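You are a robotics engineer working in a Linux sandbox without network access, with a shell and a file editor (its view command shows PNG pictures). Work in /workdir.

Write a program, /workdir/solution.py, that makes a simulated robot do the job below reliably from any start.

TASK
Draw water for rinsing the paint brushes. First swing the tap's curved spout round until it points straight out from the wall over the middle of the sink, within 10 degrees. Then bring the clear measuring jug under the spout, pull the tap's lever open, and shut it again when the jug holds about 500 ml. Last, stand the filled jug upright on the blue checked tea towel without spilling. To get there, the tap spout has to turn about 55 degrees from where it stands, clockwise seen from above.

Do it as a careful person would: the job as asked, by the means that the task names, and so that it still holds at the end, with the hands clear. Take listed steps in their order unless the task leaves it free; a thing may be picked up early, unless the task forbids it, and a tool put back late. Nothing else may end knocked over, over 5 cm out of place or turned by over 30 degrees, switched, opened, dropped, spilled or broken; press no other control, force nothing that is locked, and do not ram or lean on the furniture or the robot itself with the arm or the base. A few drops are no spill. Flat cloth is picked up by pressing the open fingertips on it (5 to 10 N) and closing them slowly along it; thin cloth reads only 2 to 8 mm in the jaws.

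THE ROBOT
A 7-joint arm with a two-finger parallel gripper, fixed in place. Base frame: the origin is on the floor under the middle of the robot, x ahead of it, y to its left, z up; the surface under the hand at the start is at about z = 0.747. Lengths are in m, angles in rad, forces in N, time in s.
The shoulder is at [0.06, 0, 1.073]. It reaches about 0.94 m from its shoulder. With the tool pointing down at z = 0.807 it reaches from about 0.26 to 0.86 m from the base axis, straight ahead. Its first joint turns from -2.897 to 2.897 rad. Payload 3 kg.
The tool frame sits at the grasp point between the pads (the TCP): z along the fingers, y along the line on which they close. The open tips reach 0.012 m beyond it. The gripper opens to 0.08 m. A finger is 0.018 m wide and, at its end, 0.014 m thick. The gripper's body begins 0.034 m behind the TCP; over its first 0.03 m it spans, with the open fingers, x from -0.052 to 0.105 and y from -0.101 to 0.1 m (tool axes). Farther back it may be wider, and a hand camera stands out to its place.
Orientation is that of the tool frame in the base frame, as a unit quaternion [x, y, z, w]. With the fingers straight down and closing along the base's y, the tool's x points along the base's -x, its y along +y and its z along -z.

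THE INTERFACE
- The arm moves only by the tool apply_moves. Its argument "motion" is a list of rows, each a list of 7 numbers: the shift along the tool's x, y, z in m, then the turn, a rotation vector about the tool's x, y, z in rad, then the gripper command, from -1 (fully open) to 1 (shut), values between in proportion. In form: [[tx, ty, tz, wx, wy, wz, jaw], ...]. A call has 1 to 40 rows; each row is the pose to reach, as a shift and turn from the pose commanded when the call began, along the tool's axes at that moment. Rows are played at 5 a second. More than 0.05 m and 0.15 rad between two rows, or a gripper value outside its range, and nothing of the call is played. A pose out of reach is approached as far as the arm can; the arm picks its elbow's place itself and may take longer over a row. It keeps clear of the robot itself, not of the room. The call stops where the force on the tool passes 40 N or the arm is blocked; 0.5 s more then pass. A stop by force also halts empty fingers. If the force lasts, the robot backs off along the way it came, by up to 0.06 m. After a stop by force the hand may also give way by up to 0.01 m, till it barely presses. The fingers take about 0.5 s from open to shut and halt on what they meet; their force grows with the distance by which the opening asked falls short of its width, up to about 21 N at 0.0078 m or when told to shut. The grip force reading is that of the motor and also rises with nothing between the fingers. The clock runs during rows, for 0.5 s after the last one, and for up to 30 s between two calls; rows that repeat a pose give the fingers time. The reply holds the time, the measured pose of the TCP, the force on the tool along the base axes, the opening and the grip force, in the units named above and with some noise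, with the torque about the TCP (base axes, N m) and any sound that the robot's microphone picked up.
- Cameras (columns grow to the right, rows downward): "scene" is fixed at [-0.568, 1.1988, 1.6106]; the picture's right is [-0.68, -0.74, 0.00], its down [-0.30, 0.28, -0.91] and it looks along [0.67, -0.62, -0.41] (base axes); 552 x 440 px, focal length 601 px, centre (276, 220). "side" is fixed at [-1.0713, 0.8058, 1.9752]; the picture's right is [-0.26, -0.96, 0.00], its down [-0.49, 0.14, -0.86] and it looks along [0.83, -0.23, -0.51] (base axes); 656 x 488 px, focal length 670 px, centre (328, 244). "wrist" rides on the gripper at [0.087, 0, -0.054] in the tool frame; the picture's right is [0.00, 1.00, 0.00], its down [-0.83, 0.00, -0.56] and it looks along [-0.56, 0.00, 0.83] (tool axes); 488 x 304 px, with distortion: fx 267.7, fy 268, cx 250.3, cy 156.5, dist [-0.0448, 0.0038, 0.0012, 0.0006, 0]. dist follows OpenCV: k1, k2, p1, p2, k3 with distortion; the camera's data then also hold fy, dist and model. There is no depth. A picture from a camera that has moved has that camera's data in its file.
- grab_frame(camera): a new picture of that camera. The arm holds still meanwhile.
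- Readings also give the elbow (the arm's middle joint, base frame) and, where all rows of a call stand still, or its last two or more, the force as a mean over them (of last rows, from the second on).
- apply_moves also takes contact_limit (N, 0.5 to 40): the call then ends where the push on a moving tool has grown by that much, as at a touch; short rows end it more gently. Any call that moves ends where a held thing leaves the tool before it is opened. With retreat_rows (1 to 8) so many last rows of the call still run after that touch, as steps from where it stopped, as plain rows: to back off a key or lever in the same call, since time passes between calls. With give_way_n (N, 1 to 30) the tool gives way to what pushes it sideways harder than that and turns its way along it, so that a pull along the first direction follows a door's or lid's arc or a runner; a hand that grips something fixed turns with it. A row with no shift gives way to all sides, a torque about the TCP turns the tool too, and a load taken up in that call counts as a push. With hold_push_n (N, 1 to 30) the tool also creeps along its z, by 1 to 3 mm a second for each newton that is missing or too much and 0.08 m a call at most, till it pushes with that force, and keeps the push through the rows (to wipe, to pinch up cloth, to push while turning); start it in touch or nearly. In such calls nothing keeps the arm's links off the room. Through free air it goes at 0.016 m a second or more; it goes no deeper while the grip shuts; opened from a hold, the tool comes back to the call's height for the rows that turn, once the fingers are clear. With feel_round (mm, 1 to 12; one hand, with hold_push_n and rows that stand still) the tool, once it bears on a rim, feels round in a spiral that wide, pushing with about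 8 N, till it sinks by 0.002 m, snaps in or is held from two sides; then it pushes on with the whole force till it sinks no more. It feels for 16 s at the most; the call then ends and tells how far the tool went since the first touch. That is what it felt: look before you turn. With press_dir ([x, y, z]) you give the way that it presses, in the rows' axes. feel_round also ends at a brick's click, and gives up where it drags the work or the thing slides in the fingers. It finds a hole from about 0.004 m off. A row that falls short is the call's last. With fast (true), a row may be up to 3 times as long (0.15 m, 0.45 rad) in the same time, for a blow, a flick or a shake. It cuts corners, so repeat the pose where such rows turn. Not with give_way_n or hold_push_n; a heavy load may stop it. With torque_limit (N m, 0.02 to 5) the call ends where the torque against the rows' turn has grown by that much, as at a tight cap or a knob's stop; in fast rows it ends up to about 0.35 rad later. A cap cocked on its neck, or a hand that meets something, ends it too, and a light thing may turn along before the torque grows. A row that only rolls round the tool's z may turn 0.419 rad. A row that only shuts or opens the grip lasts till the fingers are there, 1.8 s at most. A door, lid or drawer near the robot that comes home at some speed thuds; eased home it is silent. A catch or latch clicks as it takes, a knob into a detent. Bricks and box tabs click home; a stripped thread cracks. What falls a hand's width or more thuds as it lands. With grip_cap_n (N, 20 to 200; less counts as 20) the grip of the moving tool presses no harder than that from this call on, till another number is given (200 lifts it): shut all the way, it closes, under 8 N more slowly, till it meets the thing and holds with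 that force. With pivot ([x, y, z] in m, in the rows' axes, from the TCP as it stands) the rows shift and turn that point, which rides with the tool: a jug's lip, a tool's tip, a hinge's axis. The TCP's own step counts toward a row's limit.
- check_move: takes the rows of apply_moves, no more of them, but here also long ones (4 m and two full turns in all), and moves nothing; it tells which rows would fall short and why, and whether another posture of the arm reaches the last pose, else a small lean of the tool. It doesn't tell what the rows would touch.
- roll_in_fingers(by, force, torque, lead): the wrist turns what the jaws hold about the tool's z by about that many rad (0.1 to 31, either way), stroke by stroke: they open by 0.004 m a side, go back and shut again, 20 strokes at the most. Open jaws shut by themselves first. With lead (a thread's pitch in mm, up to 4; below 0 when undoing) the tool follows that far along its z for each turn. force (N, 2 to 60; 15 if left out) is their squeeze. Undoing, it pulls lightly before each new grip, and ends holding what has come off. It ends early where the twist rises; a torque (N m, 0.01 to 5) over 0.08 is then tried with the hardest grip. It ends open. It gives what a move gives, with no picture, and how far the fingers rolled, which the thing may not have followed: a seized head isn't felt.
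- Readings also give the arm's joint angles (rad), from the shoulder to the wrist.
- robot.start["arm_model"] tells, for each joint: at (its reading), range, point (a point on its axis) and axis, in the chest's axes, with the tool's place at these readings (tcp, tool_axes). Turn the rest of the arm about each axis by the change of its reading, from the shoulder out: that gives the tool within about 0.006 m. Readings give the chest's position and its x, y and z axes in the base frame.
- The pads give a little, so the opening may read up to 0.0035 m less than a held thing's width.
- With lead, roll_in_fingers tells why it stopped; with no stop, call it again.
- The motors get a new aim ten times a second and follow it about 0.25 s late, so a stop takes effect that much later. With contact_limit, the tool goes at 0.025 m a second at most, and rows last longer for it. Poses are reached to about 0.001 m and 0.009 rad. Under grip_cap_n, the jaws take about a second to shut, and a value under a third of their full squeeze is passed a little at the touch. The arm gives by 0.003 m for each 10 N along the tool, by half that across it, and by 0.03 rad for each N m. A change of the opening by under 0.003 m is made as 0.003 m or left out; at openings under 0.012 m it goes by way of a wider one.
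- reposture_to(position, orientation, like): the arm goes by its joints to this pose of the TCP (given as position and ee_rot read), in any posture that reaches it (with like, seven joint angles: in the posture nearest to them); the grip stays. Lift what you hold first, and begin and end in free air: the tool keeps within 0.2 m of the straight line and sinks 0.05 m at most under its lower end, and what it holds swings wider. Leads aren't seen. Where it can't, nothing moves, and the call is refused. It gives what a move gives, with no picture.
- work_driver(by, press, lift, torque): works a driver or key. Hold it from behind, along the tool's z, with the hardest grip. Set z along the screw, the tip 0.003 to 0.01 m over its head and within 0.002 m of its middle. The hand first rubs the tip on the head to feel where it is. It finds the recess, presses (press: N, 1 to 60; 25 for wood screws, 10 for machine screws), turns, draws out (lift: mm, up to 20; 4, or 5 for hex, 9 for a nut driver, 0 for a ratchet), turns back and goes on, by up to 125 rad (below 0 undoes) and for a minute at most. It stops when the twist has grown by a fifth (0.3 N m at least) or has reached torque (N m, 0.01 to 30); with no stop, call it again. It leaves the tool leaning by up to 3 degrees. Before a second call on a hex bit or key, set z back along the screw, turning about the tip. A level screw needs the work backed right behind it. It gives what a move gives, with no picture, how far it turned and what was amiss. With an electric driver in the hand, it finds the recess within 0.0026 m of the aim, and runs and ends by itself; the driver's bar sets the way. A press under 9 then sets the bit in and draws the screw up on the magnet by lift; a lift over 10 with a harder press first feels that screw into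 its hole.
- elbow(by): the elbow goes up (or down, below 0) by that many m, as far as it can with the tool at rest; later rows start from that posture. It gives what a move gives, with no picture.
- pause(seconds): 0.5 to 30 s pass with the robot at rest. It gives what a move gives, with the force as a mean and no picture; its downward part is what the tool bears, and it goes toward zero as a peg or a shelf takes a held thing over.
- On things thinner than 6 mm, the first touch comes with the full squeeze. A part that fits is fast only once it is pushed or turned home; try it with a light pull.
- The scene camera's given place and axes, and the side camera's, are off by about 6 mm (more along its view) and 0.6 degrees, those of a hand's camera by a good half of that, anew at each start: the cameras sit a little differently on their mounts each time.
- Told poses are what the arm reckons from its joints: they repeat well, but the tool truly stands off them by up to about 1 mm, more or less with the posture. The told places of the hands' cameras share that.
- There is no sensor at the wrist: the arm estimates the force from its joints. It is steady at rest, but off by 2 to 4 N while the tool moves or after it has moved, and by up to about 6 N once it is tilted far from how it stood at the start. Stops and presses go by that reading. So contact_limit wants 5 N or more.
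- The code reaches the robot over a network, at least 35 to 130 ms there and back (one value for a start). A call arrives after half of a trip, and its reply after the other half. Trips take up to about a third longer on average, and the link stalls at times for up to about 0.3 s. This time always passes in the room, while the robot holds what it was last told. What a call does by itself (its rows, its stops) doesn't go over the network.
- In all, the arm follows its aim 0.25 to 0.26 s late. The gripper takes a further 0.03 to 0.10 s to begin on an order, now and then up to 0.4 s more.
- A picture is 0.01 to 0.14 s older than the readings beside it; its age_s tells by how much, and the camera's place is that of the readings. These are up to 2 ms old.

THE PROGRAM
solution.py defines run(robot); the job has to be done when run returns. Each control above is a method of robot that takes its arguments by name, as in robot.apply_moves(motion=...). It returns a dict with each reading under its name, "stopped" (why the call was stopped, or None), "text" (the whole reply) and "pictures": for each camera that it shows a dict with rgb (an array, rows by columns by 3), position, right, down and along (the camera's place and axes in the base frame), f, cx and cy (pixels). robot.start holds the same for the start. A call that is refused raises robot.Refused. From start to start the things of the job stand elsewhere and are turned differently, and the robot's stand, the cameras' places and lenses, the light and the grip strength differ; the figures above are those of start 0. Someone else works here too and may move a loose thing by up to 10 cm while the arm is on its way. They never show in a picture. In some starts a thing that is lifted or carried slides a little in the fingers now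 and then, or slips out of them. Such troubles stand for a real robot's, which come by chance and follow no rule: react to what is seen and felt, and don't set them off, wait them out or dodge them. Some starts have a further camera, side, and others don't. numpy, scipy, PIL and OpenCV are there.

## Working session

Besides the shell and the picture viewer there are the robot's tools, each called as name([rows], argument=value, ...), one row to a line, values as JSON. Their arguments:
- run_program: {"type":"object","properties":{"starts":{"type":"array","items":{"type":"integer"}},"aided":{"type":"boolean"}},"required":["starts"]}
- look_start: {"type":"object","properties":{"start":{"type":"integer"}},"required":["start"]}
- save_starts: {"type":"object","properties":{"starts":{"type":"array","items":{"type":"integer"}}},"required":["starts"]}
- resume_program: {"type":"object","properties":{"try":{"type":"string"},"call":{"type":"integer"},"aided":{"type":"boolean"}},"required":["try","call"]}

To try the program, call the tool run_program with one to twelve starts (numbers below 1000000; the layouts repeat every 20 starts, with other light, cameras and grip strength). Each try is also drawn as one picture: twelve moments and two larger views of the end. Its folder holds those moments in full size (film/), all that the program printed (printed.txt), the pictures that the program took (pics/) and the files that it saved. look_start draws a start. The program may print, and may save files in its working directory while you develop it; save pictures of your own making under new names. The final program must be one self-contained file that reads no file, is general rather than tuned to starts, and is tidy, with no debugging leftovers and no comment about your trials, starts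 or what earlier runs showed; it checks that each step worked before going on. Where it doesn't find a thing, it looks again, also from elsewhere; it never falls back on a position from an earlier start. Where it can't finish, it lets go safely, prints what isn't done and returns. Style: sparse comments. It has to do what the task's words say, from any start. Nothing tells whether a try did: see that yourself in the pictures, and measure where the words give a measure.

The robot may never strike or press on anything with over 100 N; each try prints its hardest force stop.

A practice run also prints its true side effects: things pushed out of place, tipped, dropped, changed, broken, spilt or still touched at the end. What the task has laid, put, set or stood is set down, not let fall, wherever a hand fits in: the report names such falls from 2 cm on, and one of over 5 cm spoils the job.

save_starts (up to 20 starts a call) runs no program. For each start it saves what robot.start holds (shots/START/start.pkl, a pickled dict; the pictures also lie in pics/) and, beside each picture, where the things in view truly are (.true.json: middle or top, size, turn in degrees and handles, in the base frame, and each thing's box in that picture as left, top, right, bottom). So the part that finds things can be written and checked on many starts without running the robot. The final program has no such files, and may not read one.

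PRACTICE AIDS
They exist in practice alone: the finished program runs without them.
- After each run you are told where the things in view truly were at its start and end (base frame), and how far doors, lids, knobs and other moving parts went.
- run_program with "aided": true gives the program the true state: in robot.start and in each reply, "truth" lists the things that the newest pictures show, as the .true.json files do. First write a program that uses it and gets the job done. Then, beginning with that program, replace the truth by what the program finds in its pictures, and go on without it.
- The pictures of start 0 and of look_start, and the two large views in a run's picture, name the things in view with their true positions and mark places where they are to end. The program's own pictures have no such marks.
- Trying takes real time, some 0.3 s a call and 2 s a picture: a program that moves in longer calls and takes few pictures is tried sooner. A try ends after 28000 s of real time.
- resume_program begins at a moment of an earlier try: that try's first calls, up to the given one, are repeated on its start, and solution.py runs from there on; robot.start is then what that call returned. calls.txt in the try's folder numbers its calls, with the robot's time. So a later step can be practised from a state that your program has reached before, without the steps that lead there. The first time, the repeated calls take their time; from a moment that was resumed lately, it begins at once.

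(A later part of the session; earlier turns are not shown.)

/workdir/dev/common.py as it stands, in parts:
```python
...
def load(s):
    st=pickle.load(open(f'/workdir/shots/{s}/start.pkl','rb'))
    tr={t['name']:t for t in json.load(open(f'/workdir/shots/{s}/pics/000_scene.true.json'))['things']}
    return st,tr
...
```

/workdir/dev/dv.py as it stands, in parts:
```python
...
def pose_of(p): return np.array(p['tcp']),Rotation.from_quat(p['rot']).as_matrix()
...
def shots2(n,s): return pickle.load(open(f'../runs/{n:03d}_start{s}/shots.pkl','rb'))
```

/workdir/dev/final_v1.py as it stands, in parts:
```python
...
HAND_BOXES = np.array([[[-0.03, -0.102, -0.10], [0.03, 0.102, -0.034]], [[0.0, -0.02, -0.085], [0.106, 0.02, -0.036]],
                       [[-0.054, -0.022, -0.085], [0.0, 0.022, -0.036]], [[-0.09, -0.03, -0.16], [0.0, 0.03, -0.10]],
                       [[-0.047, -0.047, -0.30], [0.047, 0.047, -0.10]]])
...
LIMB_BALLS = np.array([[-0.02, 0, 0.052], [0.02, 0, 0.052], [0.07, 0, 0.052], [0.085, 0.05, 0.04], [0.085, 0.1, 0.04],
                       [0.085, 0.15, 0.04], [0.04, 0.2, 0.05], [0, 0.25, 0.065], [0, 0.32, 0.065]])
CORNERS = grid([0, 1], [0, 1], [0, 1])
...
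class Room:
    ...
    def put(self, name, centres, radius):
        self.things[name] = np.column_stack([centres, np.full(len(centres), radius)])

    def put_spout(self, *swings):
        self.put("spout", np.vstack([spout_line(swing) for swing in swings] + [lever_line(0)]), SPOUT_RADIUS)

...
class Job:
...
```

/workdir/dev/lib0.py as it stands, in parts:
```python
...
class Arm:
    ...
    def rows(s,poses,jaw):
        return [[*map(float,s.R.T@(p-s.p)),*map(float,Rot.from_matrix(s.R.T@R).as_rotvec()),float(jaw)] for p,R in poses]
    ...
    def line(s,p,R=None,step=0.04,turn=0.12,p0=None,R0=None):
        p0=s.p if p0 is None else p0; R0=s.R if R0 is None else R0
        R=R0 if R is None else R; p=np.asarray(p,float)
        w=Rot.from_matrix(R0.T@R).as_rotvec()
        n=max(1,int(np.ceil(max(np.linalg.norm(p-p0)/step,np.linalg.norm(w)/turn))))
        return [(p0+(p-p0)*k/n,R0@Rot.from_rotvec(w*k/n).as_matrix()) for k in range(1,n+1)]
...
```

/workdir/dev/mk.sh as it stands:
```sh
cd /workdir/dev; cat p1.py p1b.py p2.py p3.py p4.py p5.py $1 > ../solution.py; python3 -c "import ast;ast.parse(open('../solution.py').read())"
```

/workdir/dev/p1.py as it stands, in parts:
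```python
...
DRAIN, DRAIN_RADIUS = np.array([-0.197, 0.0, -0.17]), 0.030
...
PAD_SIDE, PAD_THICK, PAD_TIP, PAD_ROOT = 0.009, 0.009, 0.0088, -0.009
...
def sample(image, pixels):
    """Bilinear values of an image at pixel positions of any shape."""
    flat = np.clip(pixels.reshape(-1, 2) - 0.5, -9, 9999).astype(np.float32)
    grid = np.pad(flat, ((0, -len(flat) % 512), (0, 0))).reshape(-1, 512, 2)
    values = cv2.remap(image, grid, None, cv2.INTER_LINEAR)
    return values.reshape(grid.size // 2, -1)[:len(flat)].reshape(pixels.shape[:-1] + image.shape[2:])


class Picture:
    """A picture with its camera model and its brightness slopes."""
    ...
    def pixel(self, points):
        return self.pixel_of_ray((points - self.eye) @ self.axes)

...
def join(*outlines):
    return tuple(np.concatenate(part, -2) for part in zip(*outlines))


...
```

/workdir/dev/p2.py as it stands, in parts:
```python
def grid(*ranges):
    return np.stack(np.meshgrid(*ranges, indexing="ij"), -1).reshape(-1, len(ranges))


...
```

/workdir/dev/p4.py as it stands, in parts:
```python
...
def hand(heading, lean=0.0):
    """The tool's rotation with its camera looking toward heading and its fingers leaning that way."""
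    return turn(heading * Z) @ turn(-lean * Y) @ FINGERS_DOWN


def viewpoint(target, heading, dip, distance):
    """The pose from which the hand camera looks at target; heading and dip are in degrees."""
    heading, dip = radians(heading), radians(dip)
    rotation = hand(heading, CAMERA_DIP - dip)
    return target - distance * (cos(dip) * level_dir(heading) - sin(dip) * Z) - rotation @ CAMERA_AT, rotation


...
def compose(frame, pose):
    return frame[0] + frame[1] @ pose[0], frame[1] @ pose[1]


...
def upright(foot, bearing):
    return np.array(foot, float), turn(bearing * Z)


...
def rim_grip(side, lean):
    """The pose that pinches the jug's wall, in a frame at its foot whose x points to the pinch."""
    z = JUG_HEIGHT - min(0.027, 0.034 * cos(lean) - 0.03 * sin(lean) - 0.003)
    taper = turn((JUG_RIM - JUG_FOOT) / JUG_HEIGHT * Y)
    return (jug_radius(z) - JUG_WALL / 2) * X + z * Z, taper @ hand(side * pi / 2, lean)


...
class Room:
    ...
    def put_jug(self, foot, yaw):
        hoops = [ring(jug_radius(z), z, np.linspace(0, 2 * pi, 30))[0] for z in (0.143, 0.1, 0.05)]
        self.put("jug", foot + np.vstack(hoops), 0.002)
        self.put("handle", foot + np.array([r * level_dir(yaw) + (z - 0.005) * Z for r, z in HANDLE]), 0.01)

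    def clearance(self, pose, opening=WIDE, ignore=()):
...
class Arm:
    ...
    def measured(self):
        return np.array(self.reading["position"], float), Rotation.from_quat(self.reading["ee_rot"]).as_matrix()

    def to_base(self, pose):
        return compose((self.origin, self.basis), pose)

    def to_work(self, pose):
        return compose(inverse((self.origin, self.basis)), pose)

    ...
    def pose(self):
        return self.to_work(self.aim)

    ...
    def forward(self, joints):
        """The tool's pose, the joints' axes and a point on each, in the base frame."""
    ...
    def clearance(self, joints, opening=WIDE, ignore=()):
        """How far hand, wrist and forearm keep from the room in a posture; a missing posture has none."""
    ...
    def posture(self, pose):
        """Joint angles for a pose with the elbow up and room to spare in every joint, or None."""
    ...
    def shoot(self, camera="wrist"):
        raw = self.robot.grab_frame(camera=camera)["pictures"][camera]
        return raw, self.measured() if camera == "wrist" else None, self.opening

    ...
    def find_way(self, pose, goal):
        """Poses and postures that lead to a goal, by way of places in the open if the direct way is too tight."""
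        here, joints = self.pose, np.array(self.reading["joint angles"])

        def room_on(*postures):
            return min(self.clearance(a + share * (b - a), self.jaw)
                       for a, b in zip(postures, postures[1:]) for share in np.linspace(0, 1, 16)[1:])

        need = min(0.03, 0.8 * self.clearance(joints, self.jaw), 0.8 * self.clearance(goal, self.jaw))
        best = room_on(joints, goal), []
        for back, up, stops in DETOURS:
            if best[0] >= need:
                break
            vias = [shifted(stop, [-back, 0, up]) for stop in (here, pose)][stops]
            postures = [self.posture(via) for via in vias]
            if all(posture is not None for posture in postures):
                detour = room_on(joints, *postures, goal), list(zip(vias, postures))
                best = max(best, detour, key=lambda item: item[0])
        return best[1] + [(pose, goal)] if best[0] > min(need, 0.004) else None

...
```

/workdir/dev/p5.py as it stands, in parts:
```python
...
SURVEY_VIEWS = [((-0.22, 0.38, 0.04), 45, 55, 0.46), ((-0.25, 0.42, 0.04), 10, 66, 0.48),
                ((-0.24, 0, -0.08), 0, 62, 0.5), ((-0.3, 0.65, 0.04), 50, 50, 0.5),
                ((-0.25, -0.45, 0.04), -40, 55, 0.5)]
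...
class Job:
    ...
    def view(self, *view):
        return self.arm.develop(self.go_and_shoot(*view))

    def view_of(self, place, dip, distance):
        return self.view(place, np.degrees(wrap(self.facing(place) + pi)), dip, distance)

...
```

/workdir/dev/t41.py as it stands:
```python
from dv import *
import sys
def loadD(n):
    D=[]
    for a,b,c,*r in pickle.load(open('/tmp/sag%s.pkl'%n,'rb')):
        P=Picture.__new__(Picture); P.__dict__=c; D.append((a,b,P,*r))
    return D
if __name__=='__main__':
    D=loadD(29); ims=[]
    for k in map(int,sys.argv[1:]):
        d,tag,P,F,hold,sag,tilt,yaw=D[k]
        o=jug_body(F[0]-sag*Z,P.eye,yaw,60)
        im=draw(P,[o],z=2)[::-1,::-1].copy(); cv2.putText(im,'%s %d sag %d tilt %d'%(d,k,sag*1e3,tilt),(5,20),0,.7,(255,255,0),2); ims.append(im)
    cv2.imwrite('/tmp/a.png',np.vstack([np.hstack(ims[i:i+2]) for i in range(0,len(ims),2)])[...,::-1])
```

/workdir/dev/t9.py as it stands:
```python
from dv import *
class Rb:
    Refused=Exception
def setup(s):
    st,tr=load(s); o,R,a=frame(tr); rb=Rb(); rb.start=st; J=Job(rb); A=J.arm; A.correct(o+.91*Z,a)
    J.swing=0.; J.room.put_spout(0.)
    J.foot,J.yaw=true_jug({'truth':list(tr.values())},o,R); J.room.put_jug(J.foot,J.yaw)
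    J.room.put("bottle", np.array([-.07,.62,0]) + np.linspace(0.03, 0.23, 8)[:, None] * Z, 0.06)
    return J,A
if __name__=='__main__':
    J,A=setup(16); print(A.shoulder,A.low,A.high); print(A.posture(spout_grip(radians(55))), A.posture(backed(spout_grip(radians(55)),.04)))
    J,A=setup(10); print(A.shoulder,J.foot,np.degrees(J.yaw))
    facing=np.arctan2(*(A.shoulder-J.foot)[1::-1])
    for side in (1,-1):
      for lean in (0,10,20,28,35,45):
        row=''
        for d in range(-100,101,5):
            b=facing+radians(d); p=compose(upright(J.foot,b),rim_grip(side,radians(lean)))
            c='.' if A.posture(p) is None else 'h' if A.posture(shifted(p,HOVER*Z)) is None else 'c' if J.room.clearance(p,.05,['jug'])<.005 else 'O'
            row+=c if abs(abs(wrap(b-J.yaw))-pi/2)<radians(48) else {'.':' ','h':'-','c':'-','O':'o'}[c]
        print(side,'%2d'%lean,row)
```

View /tmp/a.png

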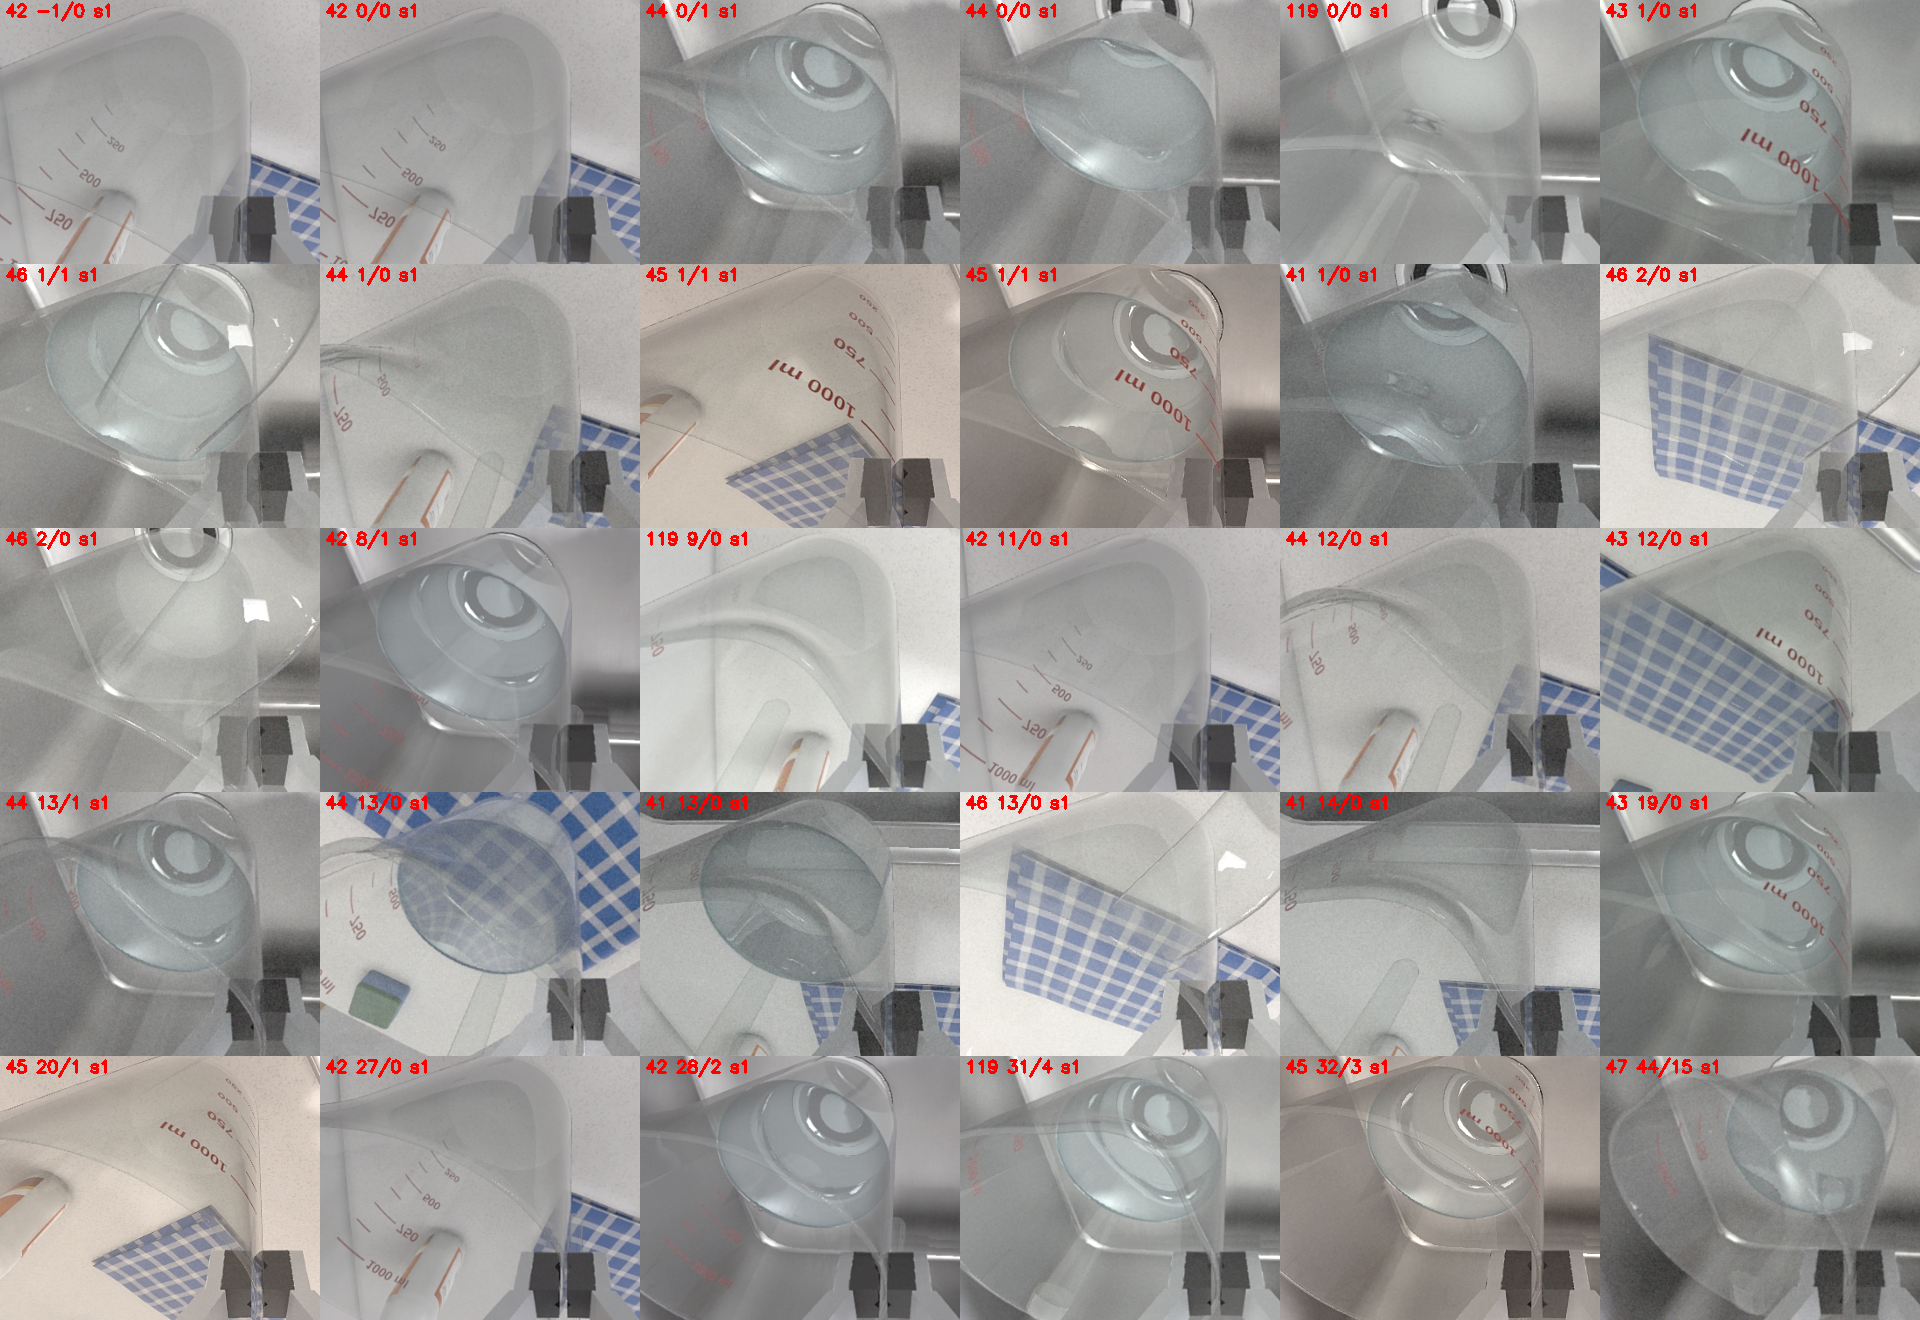

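```bash
cd /workdir/dev; cat > t43.py <<'E'
from t41 import *
D=loadD(29)
def pads(P,pose,opening=.003,zs=(-.007,.007),ys=(.002,.0075)):
    out=[]
    for side in (-1,1):
        g=grid([PAD_SIDE],side*(opening/2+np.linspace(*ys,8)),np.linspace(*zs,12))
        out.append(sample(P.grey,P.pixel(pose[0]+g@pose[1].T)))
    return out
for zs in ((-.007,.007),(0,.007)):
  print(zs)
  for d in sorted(set(r[0] for r in D)):
    R=[]
    for dd,tag,P,F,hold,sag,tilt,yaw in D:
        if dd!=d: continue
        a,b=pads(P,compose(F,hold),zs=zs)
        R.append((sag*1e3,np.median(a)/np.median(b),np.median(b)))
    R=np.array(sorted(R))
    print(d,'b=%d-%d'%(R[:,2].min(),R[:,2].max()),' '.join('%d:%.2f'%tuple(r[:2]) for r in R))
E
python3 t43.py
```

```text
(-0.007, 0.007)
start119 b=23-35 0:2.74 0:2.15 0:2.85 0:2.63 0:2.56 0:2.01 1:2.61 1:3.11 8:2.44 9:2.44 30:1.02 31:1.00 31:0.98 31:0.96 33:1.00 39:1.00 43:0.97
start41 b=15-26 1:1.80 1:2.69 1:2.66 2:2.19 2:2.22 9:2.45 13:2.38 13:2.30 13:2.14 13:2.40 14:2.35 14:1.61 14:2.15 14:2.19 14:1.72 14:2.51 20:1.09 28:1.01
start42 b=15-26 -1:2.29 0:2.17 0:2.36 0:2.22 0:2.15 0:2.09 0:2.19 1:2.17 8:2.10 11:2.16 11:2.50 11:2.27 11:2.32 12:1.94 17:1.11 18:1.04 25:1.02 27:1.01 27:0.98 28:0.98 34:0.97
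start43 b=13-21 1:2.21 1:2.19 1:2.36 1:2.25 12:2.29 12:2.00 12:1.44 12:2.61 13:2.22 19:1.07 19:1.05 19:1.02 20:1.04 28:0.99 28:0.98
start44 b=18-31 0:2.07 0:1.78 0:2.20 1:2.06 1:2.67 1:1.86 1:2.46 1:2.15 1:2.58 8:2.15 8:2.01 8:2.13 12:1.95 13:1.86 13:1.99 13:1.76 13:1.94 13:1.11 13:1.81 31:1.02 32:1.00
start45 b=18-31 0:2.43 1:2.52 1:1.50 1:1.64 1:2.50 1:2.60 1:2.07 2:2.47 2:1.60 2:2.71 2:2.51 9:2.43 9:2.31 13:2.40 13:2.32 20:1.05 27:1.01 28:1.01 32:1.03
start46 b=23-38 1:2.13 1:2.19 1:2.30 2:1.42 2:2.37 2:2.12 2:1.91 12:2.07 12:1.94 13:1.26 13:1.91 13:1.96 13:2.13 13:1.42 28:0.99
start47 b=17-32 0:2.19 0:2.53 0:2.39 0:2.31 1:2.41 1:2.32 1:2.24 2:2.26 6:2.29 6:2.39 6:2.11 13:2.29 19:1.07 25:1.03 29:0.99 44:0.98
(0, 0.007)
start119 b=22-35 0:2.84 0:2.20 0:2.99 0:2.45 0:2.55 0:1.86 1:2.52 1:3.29 8:2.53 9:2.52 30:1.02 31:1.00 31:0.99 31:1.00 33:1.02 39:1.01 43:0.98
start41 b=15-26 1:1.73 1:2.71 1:2.73 2:2.26 2:2.23 9:2.48 13:2.30 13:3.09 13:2.35 13:2.40 14:2.39 14:1.68 14:2.23 14:2.47 14:1.82 14:2.58 20:1.52 28:0.99
start42 b=15-26 -1:2.32 0:2.18 0:2.35 0:2.27 0:2.21 0:2.14 0:2.25 1:2.23 8:2.13 11:2.28 11:2.66 11:2.40 11:2.45 12:1.96 17:2.17 18:2.08 25:1.02 27:1.01 27:0.99 28:1.00 34:1.00
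start43 b=13-20 1:2.26 1:2.24 1:2.45 1:2.30 12:2.47 12:2.03 12:1.44 12:2.74 13:2.27 19:2.17 19:1.88 19:2.29 20:2.19 28:1.01 28:0.98
start44 b=18-31 0:2.15 0:1.88 0:2.28 1:2.19 1:2.74 1:1.90 1:2.43 1:2.19 1:2.55 8:2.16 8:2.02 8:2.17 12:2.38 13:2.25 13:2.38 13:2.33 13:2.30 13:1.50 13:2.12 31:1.01 32:1.03
start45 b=17-31 0:2.53 1:2.59 1:1.55 1:1.68 1:2.60 1:2.69 1:2.15 2:2.55 2:1.67 2:2.79 2:2.61 9:2.49 9:2.37 13:2.53 13:2.48 20:1.36 27:1.01 28:1.02 32:1.03
start46 b=22-38 1:2.18 1:2.28 1:2.42 2:2.06 2:2.48 2:2.22 2:1.98 12:2.18 12:2.09 13:1.44 13:2.28 13:2.34 13:2.25 13:1.68 28:1.00
start47 b=17-32 0:2.20 0:2.59 0:2.49 0:2.41 1:2.42 1:2.42 1:2.36 2:2.40 6:2.34 6:2.51 6:2.15 13:2.36 19:1.21 25:1.02 29:1.03 44:0.99
```

```bash
cd /workdir/runs; for s in 119 46 42; do echo == $s; grep -n -B4 -m3 "passed its limit" 029_start$s/log.txt | cut -c1-175; done
```

```text
== 119
243-#144 208.9 set_down apply p[-255   -4  -25] F[-1 -1 -4] op3.0 q-0.0 STOP stopped in row 3: the force on the tool changed by as much as was asked; the commanded pos JUG [-2
244-#145 210.5 let_go apply p[-254   -4  -26] F[ 0 -2 -1] op45.1 q-0.0 JUG [-201   -7 -170] yaw 56 tilt 0 spout 0.7 lever 0.0 towel [-350  548]
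245-#146 211.8 let_go apply p[-254   -3   29] F[-2  0 -2] op45.1 q0.0 JUG [-201   -7 -170] yaw 56 tilt 0 spout 0.7 lever 0.0 towel [-350  548]
246-#147 212.8 let_go apply p[-254   -3   29] F[-2  0 -1] op79.9 q0.0 JUG [-201   -7 -170] yaw 56 tilt 0 spout 0.7 lever 0.0 towel [-350  548]
247:#148 214.3 go_and_shoot repos p[-266   69   77] F[ 1 -1 -1] op79.9 q0.1 STOP the force on the tool passed its limit at 55 N (the readings are from after the stop); the
--
415-#255 379.5 set_down apply p[-271   -3  -52] F[ 0  0 -6] op3.0 q0.0 STOP stopped in row 15: the force on the tool changed by as much as was asked; the commanded po JUG [-22
416-#256 381.2 let_go apply p[-271   -4  -52] F[ 0 -2 -1] op45.5 q0.0 JUG [-219   -7 -170] yaw 56 tilt 0 spout -5.0 lever 0.0 towel [-350  548]
417-#257 382.6 let_go apply p[-271   -3    3] F[-1  0 -2] op45.5 q0.0 JUG [-219   -7 -170] yaw 56 tilt 0 spout -5.0 lever 0.0 towel [-350  548]
418-#258 383.6 let_go apply p[-271   -3    3] F[-1  0 -2] op79.9 q0.0 JUG [-219   -7 -170] yaw 56 tilt 0 spout -5.0 lever 0.0 towel [-350  548]
419:#259 385.0 go_and_shoot repos p[-249   50   64] F[ 0  0 -3] op79.9 q0.1 STOP the force on the tool passed its limit at 40 N (the readings are from after the stop); the
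420:#260 386.3 go_and_shoot repos p[-253   76   70] F[ 0  1 -3] op79.9 q0.1 STOP the force on the tool passed its limit at 43 N (the readings are from after the stop); the
== 46
216-#126 181.4 set_down apply p[-254   -3  -26] F[ 0  2 -5] op4.5 q0.0 STOP stopped in row 4: the force on the tool changed by as much as was asked; the commanded pos JUG [-19
217-#127 183.0 let_go apply p[-254   -3  -26] F[1 3 0] op44.5 q0.0 JUG [-196    1 -170] yaw -133 tilt 0 spout 0.5 lever -0.0 towel [-350  549]
218-#128 184.3 let_go apply p[-254   -3   29] F[1 1 1] op44.5 q0.0 JUG [-196    1 -170] yaw -133 tilt 0 spout 0.5 lever -0.0 towel [-350  549]
219-#129 185.3 let_go apply p[-254   -3   29] F[1 1 1] op79.5 q0.0 JUG [-196    1 -170] yaw -133 tilt 0 spout 0.5 lever -0.0 towel [-350  549]
220:#130 186.8 go_and_shoot repos p[-255   35   66] F[-2  1 -3] op79.5 q0.1 STOP the force on the tool passed its limit at 40 N (the readings are from after the stop); the
221:#131 188.1 go_and_shoot repos p[-257   65   71] F[ 3  0 -1] op79.5 q0.1 STOP the force on the tool passed its limit at 43 N (the readings are from after the stop); the
222:#132 189.1 go_and_shoot repos p[-261   80   76] F[ 1  1 -1] op79.5 q0.1 STOP the force on the tool passed its limit at 41 N (the readings are from after the stop); the
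== 42
323-#193 280.7 set_down apply p[-256   -1  -25] F[-1 -2 -5] op2.9 q0.0 STOP stopped in row 4: the force on the tool changed by as much as was asked; the commanded pos JUG [-19
324-#194 282.3 let_go apply p[-257    0  -25] F[-1 -2 -1] op45.0 q0.0 JUG [-198   -3 -170] yaw 124 tilt 0 spout 0.5 lever -0.0 towel [-350  548]
325-#195 283.6 let_go apply p[-257    0   31] F[-3 -1 -1] op45.0 q0.1 JUG [-198   -3 -170] yaw 124 tilt 0 spout 0.5 lever -0.0 towel [-350  548]
326-#196 284.6 let_go apply p[-256    0   31] F[-2 -1 -1] op79.9 q0.1 JUG [-198   -3 -170] yaw 124 tilt 0 spout 0.5 lever -0.0 towel [-350  548]
327:#197 286.0 go_and_shoot repos p[-259   45   70] F[-1 -1  0] op79.9 q0.1 STOP the force on the tool passed its limit at 40 N (the readings are from after the stop); the
```

```bash
cd /workdir/dev; grep -E "^#(127|129|130|131|132|133|134|135) " ../runs/029_start46/log.txt | cut -c1-110; cat > t44.py <<'E'
from t9 import *
def fake(A):
    A.ways=[]
    def swing_to(pose,joints):
        q0=np.array(A.reading['joint angles']); rows=[]
        for s in np.linspace(0,1,21):
            q=q0+s*(joints-q0); p=A.to_work(A.forward(q)[0]); rows.append('%s%d'%((p[0]*1e3).round().astype(int) if s in(0,.25,.5,.75,1) else '',1e3*A.clearance(q)))
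        print('   ',(joints-q0).round(2),' '.join(rows))
        A.aim=A.to_base(pose); A.reading=dict(A.reading); A.reading['joint angles']=joints; return True
    A.swing_to=swing_to; A.shoot=lambda camera='wrist':None; A.develop=lambda s:None
for s in (6,19):
  J,A=setup(s); fake(A)
  for up in (0,.027):
    J.foot=DRAIN.copy(); J.yaw=radians(-133 if s==6 else 56); J.room.put_jug(J.foot,J.yaw)
    pose=compose(upright(DRAIN+(.055+up)*Z,pi),rim_grip(1,0)); A.aim=A.to_base(pose); A.reading=dict(A.reading); A.reading['joint angles']=A.posture(pose)
    print(s,up); J.view(*SURVEY_VIEWS[0])
    A.aim=A.to_base(pose); A.reading['joint angles']=A.posture(pose)
    J.view_of(DRAIN+.07*Z,55,.3)
E
python3 t44.py
```

```text
#127 183.0 let_go apply p[-254   -3  -26] F[1 3 0] op44.5 q0.0 JUG [-196    1 -170] yaw -133 tilt 0 spout 0.5 
#129 185.3 let_go apply p[-254   -3   29] F[1 1 1] op79.5 q0.0 JUG [-196    1 -170] yaw -133 tilt 0 spout 0.5 
#130 186.8 go_and_shoot repos p[-255   35   66] F[-2  1 -3] op79.5 q0.1 STOP the force on the tool passed its 
#131 188.1 go_and_shoot repos p[-257   65   71] F[ 3  0 -1] op79.5 q0.1 STOP the force on the tool passed its 
#132 189.1 go_and_shoot repos p[-261   80   76] F[ 1  1 -1] op79.5 q0.1 STOP the force on the tool passed its 
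#133 190.2 go_and_shoot repos p[-265   87   80] F[1 1 0] op79.5 q0.1 STOP the force on the tool passed its lim
#134 192.9 go_and_shoot repos p[-428  283  329] F[1 1 0] op79.5 q0.0
#135   pic 41 bring_to_towel/bring_jug/locate_towel/view/go_and_shoot JUG [-196    1 -170] yaw -133 tilt 0 spo
6 0
    [-0.03 -0.28  0.    0.2   0.    0.07 -0.03] [-254    0    3]17 21 24 27 30 [-271   -1   18]33 36 39 42 45 [-288   -1   31]47 50 53 55 54 [-306   -1   43]51 48 44 41 37 [-324    0   53]38
    [ 0.55 -0.2   0.   -0.63 -0.02  0.89 -1.78] [-324    0   53]38 35 23 34 36 [-292   63  125]21 23 33 39 48 [-284  132  203]65 87 90 93 103 [-302  199  284]117 134 154 174 192 [-345  255  364]208
    [ 0.02 -0.34  0.    0.25 -0.02 -0.03 -1.35] [-254    0    3]17 22 25 27 28 [-267    5   24]28 28 28 29 31 [-281   10   43]34 31 27 24 23 [-296   16   60]24 27 31 36 41 [-312   21   75]45
6 0.027
    [-0.03 -0.28  0.    0.19  0.    0.08 -0.03] [-254    0   30]18 21 24 27 31 [-271   -1   44]34 37 40 39 37 [-288   -1   57]34 32 31 29 29 [-306   -1   69]28 29 30 31 32 [-324    0   80]34
    [ 0.55 -0.15  0.   -0.61 -0.02  0.82 -1.79] [-324    0   80]34 20 16 34 39 [-296   63  146]25 27 38 46 55 [-289  132  218]71 91 94 98 107 [-306  198  291]120 136 156 175 192 [-345  255  364]208
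    [ 0.02 -0.29  0.    0.26 -0.02 -0.09 -1.35] [-254    0   30]18 21 24 26 27 [-268    5   43]27 27 27 28 30 [-282   11   55]34 31 27 24 22 [-297   16   66]23 26 31 36 41 [-312   21   75]45
19 0
    [-0.02 -0.28  0.    0.21  0.    0.08 -0.02] [-254    0    3]17 21 24 27 30 [-271    0   18]33 36 39 42 45 [-288    0   31]47 50 53 55 54 [-306    0   43]51 48 44 41 37 [-324    0   53]38
    [ 0.55 -0.12  0.   -0.72 -0.01  0.89 -1.8 ] [-324    0   53]38 35 24 35 36 [-291   64  124]21 24 33 40 49 [-284  133  202]66 88 90 94 103 [-302  200  283]117 134 154 174 192 [-345  255  364]208
    [ 0.01 -0.34  0.    0.24 -0.01 -0.02 -1.45] [-254    0    3]17 22 25 27 29 [-267    3   24]29 29 29 29 32 [-282    6   43]35 33 28 25 23 [-297    8   60]24 27 31 37 41 [-313   11   75]45
19 0.027
    [-0.02 -0.28  0.    0.19  0.    0.09 -0.02] [-254    0   30]18 21 24 27 30 [-271    0   44]34 37 40 39 37 [-288    0   58]34 32 31 29 29 [-306    0   69]28 29 30 31 32 [-324    0   80]34
    [ 0.55 -0.07  0.   -0.7  -0.01  0.82 -1.8 ] [-324    0   80]34 20 16 35 39 [-295   64  146]25 27 38 46 55 [-289  132  217]71 92 95 98 107 [-306  198  290]120 137 156 176 192 [-345  255  364]208
    [ 0.01 -0.29  0.    0.25 -0.01 -0.09 -1.45] [-254    0   30]18 21 24 26 27 [-268    3   43]28 28 28 29 31 [-283    6   55]34 32 28 25 23 [-298    8   66]24 26 31 36 41 [-313   11   75]45
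```

```bash
cd /workdir/dev; grep -E -A1 "^#1(19|20|21|22|23|24|25|26) " ../runs/029_start46/log.txt | cut -c1-170; cat > t45.py <<'E'
from t9 import *
exec(open('t44.py').read().split('for s in (6,19)')[0].split('\n',1)[1])
S=shots2(29,46); p=S[40]; print(p['where'],p['tcp'],p['foot'])
J,A=setup(6); fake(A); A.origin,A.basis=p['origin'],p['basis']
pose=A.to_work(pose_of(p)); pose=np.array([-.254,-.003,.029]),pose[1]; print(pose[1].round(2))
J.foot=DRAIN.copy(); J.yaw=radians(-133); J.room.put_jug(J.foot,J.yaw)
A.aim=A.to_base(pose); A.reading=dict(A.reading); A.reading['joint angles']=q=A.posture(pose); print(q, A.clearance(q))
g=A.posture(viewpoint(np.array(SURVEY_VIEWS[0][0]),*SURVEY_VIEWS[0][1:]))
A.swing_to(pose,g); A.reading['joint angles']=q
J.view(*SURVEY_VIEWS[0])
E
python3 t45.py
```

```text
#119 169.1 take_jug apply p[-254   -3   29] F[ 1  1 -1] op49.8 q-0.0
#120 171.8 take_jug apply p[-254   -3  -26] F[2 2 1] op49.8 q0.0
#121 173.6 take_jug apply p[-254   -3  -26] F[3 4 2] op4.5 q0.0
#122 174.7 carry apply p[-254   -3   19] F[ 0  1 -8] op4.5 q0.0 JUG [-197    1 -129] yaw -133 tilt 1 spout 0.5 lever -0.0 towel [-350  549]
#123   pic 40 bring_to_towel/bring_jug/carry JUG [-197    1 -129] yaw -133 tilt 1 spout 0.5 lever -0.0 towel [-350  549]
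      = find_sag [ 29.5 297.8]
#124 178.6 set_down apply p[-254   -3  -24] F[ 1  2 -7] op4.5 q0.0 STOP stopped in row 16: the force on the tool changed by as much as was asked; the commanded po JUG [-1
#125 180.0 set_down apply p[-255   -3  -26] F[ 0  3 -6] op4.5 q0.0 STOP stopped in row 4: the force on the tool changed by as much as was asked; the commanded pos JUG [-1
#126 181.4 set_down apply p[-254   -3  -26] F[ 0  2 -5] op4.5 q0.0 STOP stopped in row 4: the force on the tool changed by as much as was asked; the commanded pos JUG [-1
#127 183.0 let_go apply p[-254   -3  -26] F[1 3 0] op44.5 q0.0 JUG [-196    1 -170] yaw -133 tilt 0 spout 0.5 lever -0.0 towel [-350  549]
bring_to_towel/bring_jug/carry [0.5118, 0.2975, 0.9303] [-0.1967 -0.0029 -0.1729]
[[-0.   -1.    0.06]
 [-1.    0.    0.  ]
 [-0.   -0.06 -1.  ]]
[ 0.5807  0.1371  0.      2.2798  0.0193  0.6676 -1.7829] 0.016587462438034366
    [ 0.53 -0.42  0.   -0.42 -0.01  0.89  1.33] [-254   -3   29]16 10 6 4 4 [-238   68  111]8 19 32 45 55 [-248  140  196]62 71 82 93 105 [-284  205  282]118 134 151 169 188 [-345  255  364]208
    [-0.06 -0.31  0.    0.39  0.01 -0.08 -0.06] [-254   -3   29]16 22 28 33 39 [-283   -4   32]45 48 49 49 50 [-313   -5   32]44 38 32 26 20 [-343   -4   32]18 17 15 14 14 [-374   -3   29]14
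    [ 0.59 -0.11  0.   -0.81 -0.02  0.96  1.39] [-374   -3   29]14 27 42 54 41 [-324   55  103]33 29 30 35 42 [-301  124  187]52 63 74 86 100 [-308  194  275]115 132 149 168 188 [-345  255  364]208
```

```bash
cd /workdir; cat > solution.py <<'E'
import pickle
def run(robot):
    print(robot.start["text"])
    pickle.dump(robot.start, open('start.pkl', 'wb'))
E
sed -n '128,135p' runs/029_start46/calls.txt; grep -n "find_bottle\|find_swing" runs/029_start46/log.txt | head -20
```

```text
128 184.3 s apply_moves
129 185.3 s apply_moves
130 186.8 s reposture_to
131 188.1 s reposture_to
132 189.1 s reposture_to
133 190.2 s reposture_to
134 192.9 s reposture_to
135 192.9 s grab_frame
12:      = find_swing 53.5
22:      = find_swing 0.0
26:      = find_bottle None
30:      = find_bottle [-99. 584.   0.]
100:      = find_swing 0.5
352:      = find_swing -6.5
361:      = find_swing -0.5
```

resume_program(try="029_start46", call=129, aided=true)

```text
start 46: the program ran to its end; ended at 185 s after 0 calls; force stops 0; side effects: none; picture: runs/030_start46/film.png
truly, at the start (base frame, m): tap spout middle [0.705, 0.403, 1.182], turned to 55.0 degrees (shut 0.0, open 60.0); measuring jug middle [0.225, 0.508, 0.982], turned -62.0 degrees; tea towel middle [0.056, 0.62, 0.913], its own corners [[0.255, 0.657, 0.911], [0.25, 0.659, 0.913], [0.247, 0.654, 0.914], [0.243, 0.65, 0.916]], 26% lying open
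truly, at the end (base frame, m): tap spout middle [0.637, 0.424, 1.182], turned to 0.5 degrees (shut 0.0, open 60.0); measuring jug middle [0.553, 0.324, 0.812], turned -88.0 degrees; tea towel middle [0.056, 0.62, 0.913], its own corners [[0.255, 0.657, 0.911], [0.25, 0.659, 0.913], [0.247, 0.654, 0.914], [0.243, 0.65, 0.916]], 26% lying open; tap lever middle [0.734, 0.437, 0.982], turned to -0.0 degrees (shut 0.0, open 40.0); plug middle [0.553, 0.61, 0.926], turned -45.0 degrees
truly, parts that move: tap spout turns from 0 (shut) to 60 (open) degrees: 55 at the start, 0.5 to 55 on the way, 0.5 at the end; tap lever turns from 0 (shut) to 40 (open) degrees: -0 at the start, -0 to 28.2 on the way, -0 at the end; spray bottle trigger turns from 0 (shut) to 20 (open) degrees: -0 at the start, -0 to -0 on the way, -0 at the end
clock: 185.3
position: [0.5117, 0.2977, 0.9404]
ee_rot: [0.922, -0.386, 0.013, -0.031]
contact_force: [-0.1, 1.4, 1.4]
mean force: [-0.11, 1.38, 1.4]
moment: [-0.21, -0.01, -0.18]
opening: 0.0795
grip_force: 0.0
joint angles: [0.534, 0.134, 0.045, 2.286, 0.01, 0.654, -1.777]
elbow: [0.1652, 0.0662, 1.375]
joints allow a turn about the tool's z of: [3.84, -1.92]
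chest position: [-0.0002, 0.0002, 1.0731]
chest axes: [[1.0, 0.0, 0.0], [0.0, 1.0, 0.0], [0.0, 0.0, 1.0]]
```

```bash
cd /workdir/dev; cp final_v1.py ../solution.py; cat > t45.py <<'E'
from t9 import *
exec(open('t44.py').read().split('for s in (6,19)')[0].split('\n',1)[1])
S=shots2(29,46); p=S[40]
st=pickle.load(open('../runs/030_start46/start.pkl','rb')); rb=Rb(); rb.start=st
J=Job(rb); A=J.arm; fake(A); A.origin,A.basis=p['origin'],p['basis']; J.room.put_spout(radians(.5))
J.room.put("bottle", np.array([-.099,.584,0]) + np.linspace(0.03, 0.23, 8)[:, None] * Z, 0.06)
J.foot=DRAIN.copy(); J.yaw=radians(-133); J.room.put_jug(J.foot,J.yaw)
q=np.array(st['joint angles']); print(A.clearance(q), A.pose[0], A.to_work(A.forward(q)[0])[0])
g=A.posture(viewpoint(np.array(SURVEY_VIEWS[0][0]),*SURVEY_VIEWS[0][1:]))
a=A.aim; A.swing_to(A.pose,g); A.reading['joint angles']=q; A.aim=a
J.view(*SURVEY_VIEWS[0])
E
python3 t45.py; grep -E "^#1(29|3[0-4]) " ../runs/029_start46/log.txt | cut -c1-300
```

```text
0.018110089355174826 [-0.254  -0.0028  0.0287] [-0.2539 -0.0035  0.0293]
    [ 0.58 -0.42 -0.04 -0.43 -0.    0.9   1.32] [-254   -3   29]18 11 7 5 4 [-237   67  111]9 20 33 47 55 [-247  139  196]63 73 83 94 106 [-284  205  282]120 135 152 170 189 [-345  255  364]209
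    [ 0.69 -0.75 -0.04 -0.15 -0.01  0.96  1.43] [-254   -3   29]18 15 15 12 14 [-261   83  122]26 38 50 63 76 [-301  163  212]90 106 122 140 160 [-372  224  294]180 201 223 245 267 [-465  255  364]286
    [-0.11  0.33  0.   -0.28  0.   -0.05 -0.11] [-465  255  364]286 283 280 276 273 [-436  257  367]269 266 262 258 255 [-406  258  368]251 247 243 239 234 [-376  258  367]230 226 222 218 214 [-345  255  364]209
#129 185.3 let_go apply p[-254   -3   29] F[1 1 1] op79.5 q0.0 JUG [-196    1 -170] yaw -133 tilt 0 spout 0.5 lever -0.0 towel [-350  549]
#130 186.8 go_and_shoot repos p[-255   35   66] F[-2  1 -3] op79.5 q0.1 STOP the force on the tool passed its limit at 40 N (the readings are from after the stop); the
#131 188.1 go_and_shoot repos p[-257   65   71] F[ 3  0 -1] op79.5 q0.1 STOP the force on the tool passed its limit at 43 N (the readings are from after the stop); the
#132 189.1 go_and_shoot repos p[-261   80   76] F[ 1  1 -1] op79.5 q0.1 STOP the force on the tool passed its limit at 41 N (the readings are from after the stop); the
#133 190.2 go_and_shoot repos p[-265   87   80] F[1 1 0] op79.5 q0.1 STOP the force on the tool passed its limit at 40 N (the readings are from after the stop); the
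#134 192.9 go_and_shoot repos p[-428  283  329] F[1 1 0] op79.5 q0.0
```

```bash
cd /workdir/dev; cat > inj5.py <<'E'

import pickle
def run(robot):
    job = Job(robot); arm = job.arm; out = []
    cam = arm.shoot('scene')[0]; print(cam['position'], cam['along'])
    place = np.array([0.45, 0.15, 1.15])
    for k in range(8):
        pose = place, hand(radians(-100 + 45 * k))
        q = arm.posture(pose)
        if q is None: continue
        arm.swing_to(pose, q)
        out.append((arm.shoot('scene')[0], arm.measured(), arm.reading['joint angles']))
    pickle.dump((out, {k: v for k, v in robot.start.items()}), open('hand.pkl', 'wb'))
E
sh mk.sh inj5.py; python3 - <<'E'
from t9 import *
for s in range(20):
    st,tr=load(s); c=st['pictures']['scene']; P=Picture(c); p=np.array([.45,.15,1.3]); print(s,round(norm(p-P.eye),2),P.pixel(p).round(),round(c['f']),c['rgb'].shape[:2],P.eye.round(2))
E
```

```text
0 1.49 [310.  87.] 601 (440, 552) [-0.57  1.2   1.61]
1 1.51 [310. 105.] 604 (440, 552) [-0.71  1.12  1.38]
2 0.62 [109. 161.] 604 (440, 552) [ 1.02 -0.04  1.46]
3 0.59 [ 87. 169.] 604 (440, 552) [0.99 0.03 1.5 ]
4 0.63 [150. 174.] 590 (440, 552) [ 0.93 -0.19  1.5 ]
5 0.57 [270. 188.] 512 (440, 552) [ 0.64 -0.38  1.38]
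6 1.06 [373.  90.] 479 (440, 552) [-0.52  0.57  1.38]
7 0.97 [220. 174.] 480 (440, 552) [-0.01 -0.71  1.29]
8 1.24 [337.  85.] 471 (440, 552) [-0.37  1.07  1.32]
9 0.98 [256.  91.] 604 (440, 552) [ 0.6  -0.8   1.47]
10 1.21 [339.  84.] 456 (440, 552) [-0.43  0.98  1.33]
11 0.85 [298. 202.] 604 (440, 552) [ 0.62 -0.67  1.44]
12 0.85 [181. 168.] 461 (440, 552) [ 0.09 -0.61  1.44]
13 1.13 [341.  88.] 417 (440, 552) [-0.4   0.87  1.51]
14 0.8 [259. 108.] 455 (440, 552) [0.   0.8  1.42]
15 0.53 [334. 228.] 470 (440, 552) [ 0.48 -0.34  1.48]
16 1.44 [360.  96.] 596 (440, 552) [-0.58  1.09  1.64]
17 1.25 [253. 139.] 604 (440, 552) [ 0.7  -1.03  1.65]
18 1.12 [331.  86.] 413 (440, 552) [-0.39  0.87  1.47]
19 1.13 [396.  87.] 484 (440, 552) [-0.53  0.7   1.32]
```

run_program(starts=[5], aided=true)

```text
start 5: the program ran to its end; ended at 13 s after 15 calls; force stops 0; side effects: none; picture: runs/031_start5/film.png
truly, at the start (base frame, m): tap spout middle [0.67, 0.438, 1.182], turned to 55.0 degrees (shut 0.0, open 60.0); measuring jug middle [0.347, 0.73, 0.982], turned 59.0 degrees; tea towel middle [0.021, 0.655, 0.913], its own corners [[0.22, 0.692, 0.911], [0.215, 0.694, 0.913], [0.211, 0.689, 0.914], [0.208, 0.686, 0.916]], 26% lying open; tap lever middle [0.698, 0.473, 0.982], turned to -0.0 degrees (shut 0.0, open 40.0)
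truly, at the end (base frame, m): tap spout middle [0.67, 0.438, 1.182], turned to 55.0 degrees (shut 0.0, open 60.0); measuring jug middle [0.347, 0.73, 0.982], turned 59.0 degrees; tea towel middle [0.021, 0.655, 0.913], its own corners [[0.22, 0.692, 0.911], [0.215, 0.694, 0.913], [0.211, 0.689, 0.914], [0.208, 0.686, 0.916]], 26% lying open; tap lever middle [0.698, 0.473, 0.982], turned to -0.0 degrees (shut 0.0, open 40.0)
truly, parts that move: tap spout turns from 0 (shut) to 60 (open) degrees: 55 at the start, 55 to 55 on the way, 55 at the end; tap lever turns from 0 (shut) to 40 (open) degrees: -0 at the start, -0 to -0 on the way, -0 at the end
[ 0.6362 -0.381   1.376 ] [-0.3142  0.9292 -0.1947]
```

```bash
cd /workdir/dev; cp final_v1.py ../solution.py; cat > t46.py <<'E'
from t9 import *
out,st=pickle.load(open(sorted(glob.glob('../runs/031_*'))[0]+'/hand.pkl','rb')); rb=Rb(); rb.start=st; A=Job(rb).arm
ims=[]
for raw,pose,q in out:
    P=Picture(raw); im=P.rgb.astype(np.uint8).copy(); z=1.6
    im=cv2.resize(im,None,fx=z,fy=z,interpolation=cv2.INTER_CUBIC)
    for b in HAND_BOXES:
        c=P.pixel(pose[0]+(b[0]+CORNERS*(b[1]-b[0]))@pose[1].T)*z
        for i in range(8):
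            for j in (1,2,4):
                if not i&j: cv2.line(im,tuple(c[i].astype(int)),tuple(c[i|j].astype(int)),(255,0,0),1)
    _,axes,points=A.forward(np.array(q)); L=points[5]+LIMB_BALLS[:,:2]@[axes[5],-axes[4]]
    for c,r in zip(L,LIMB_BALLS[:,2]):
        cv2.circle(im,tuple((P.pixel(c)*z).astype(int)),int(z*P.focal[0]*r/((c-P.eye)@P.axes[:,2])),(0,200,0),1)
    m=(P.pixel(pose[0]+.14*Z)*z).astype(int); ims.append(im[max(0,m[1]-300):m[1]+250,m[0]-240:m[0]+240])
while len(ims)%4: ims.append(0*ims[0])
cv2.imwrite('/tmp/a.png',np.vstack([np.hstack(ims[i:i+4]) for i in range(0,len(ims),4)])[...,::-1])
E
python3 t46.py
```

```text
(no output)
```

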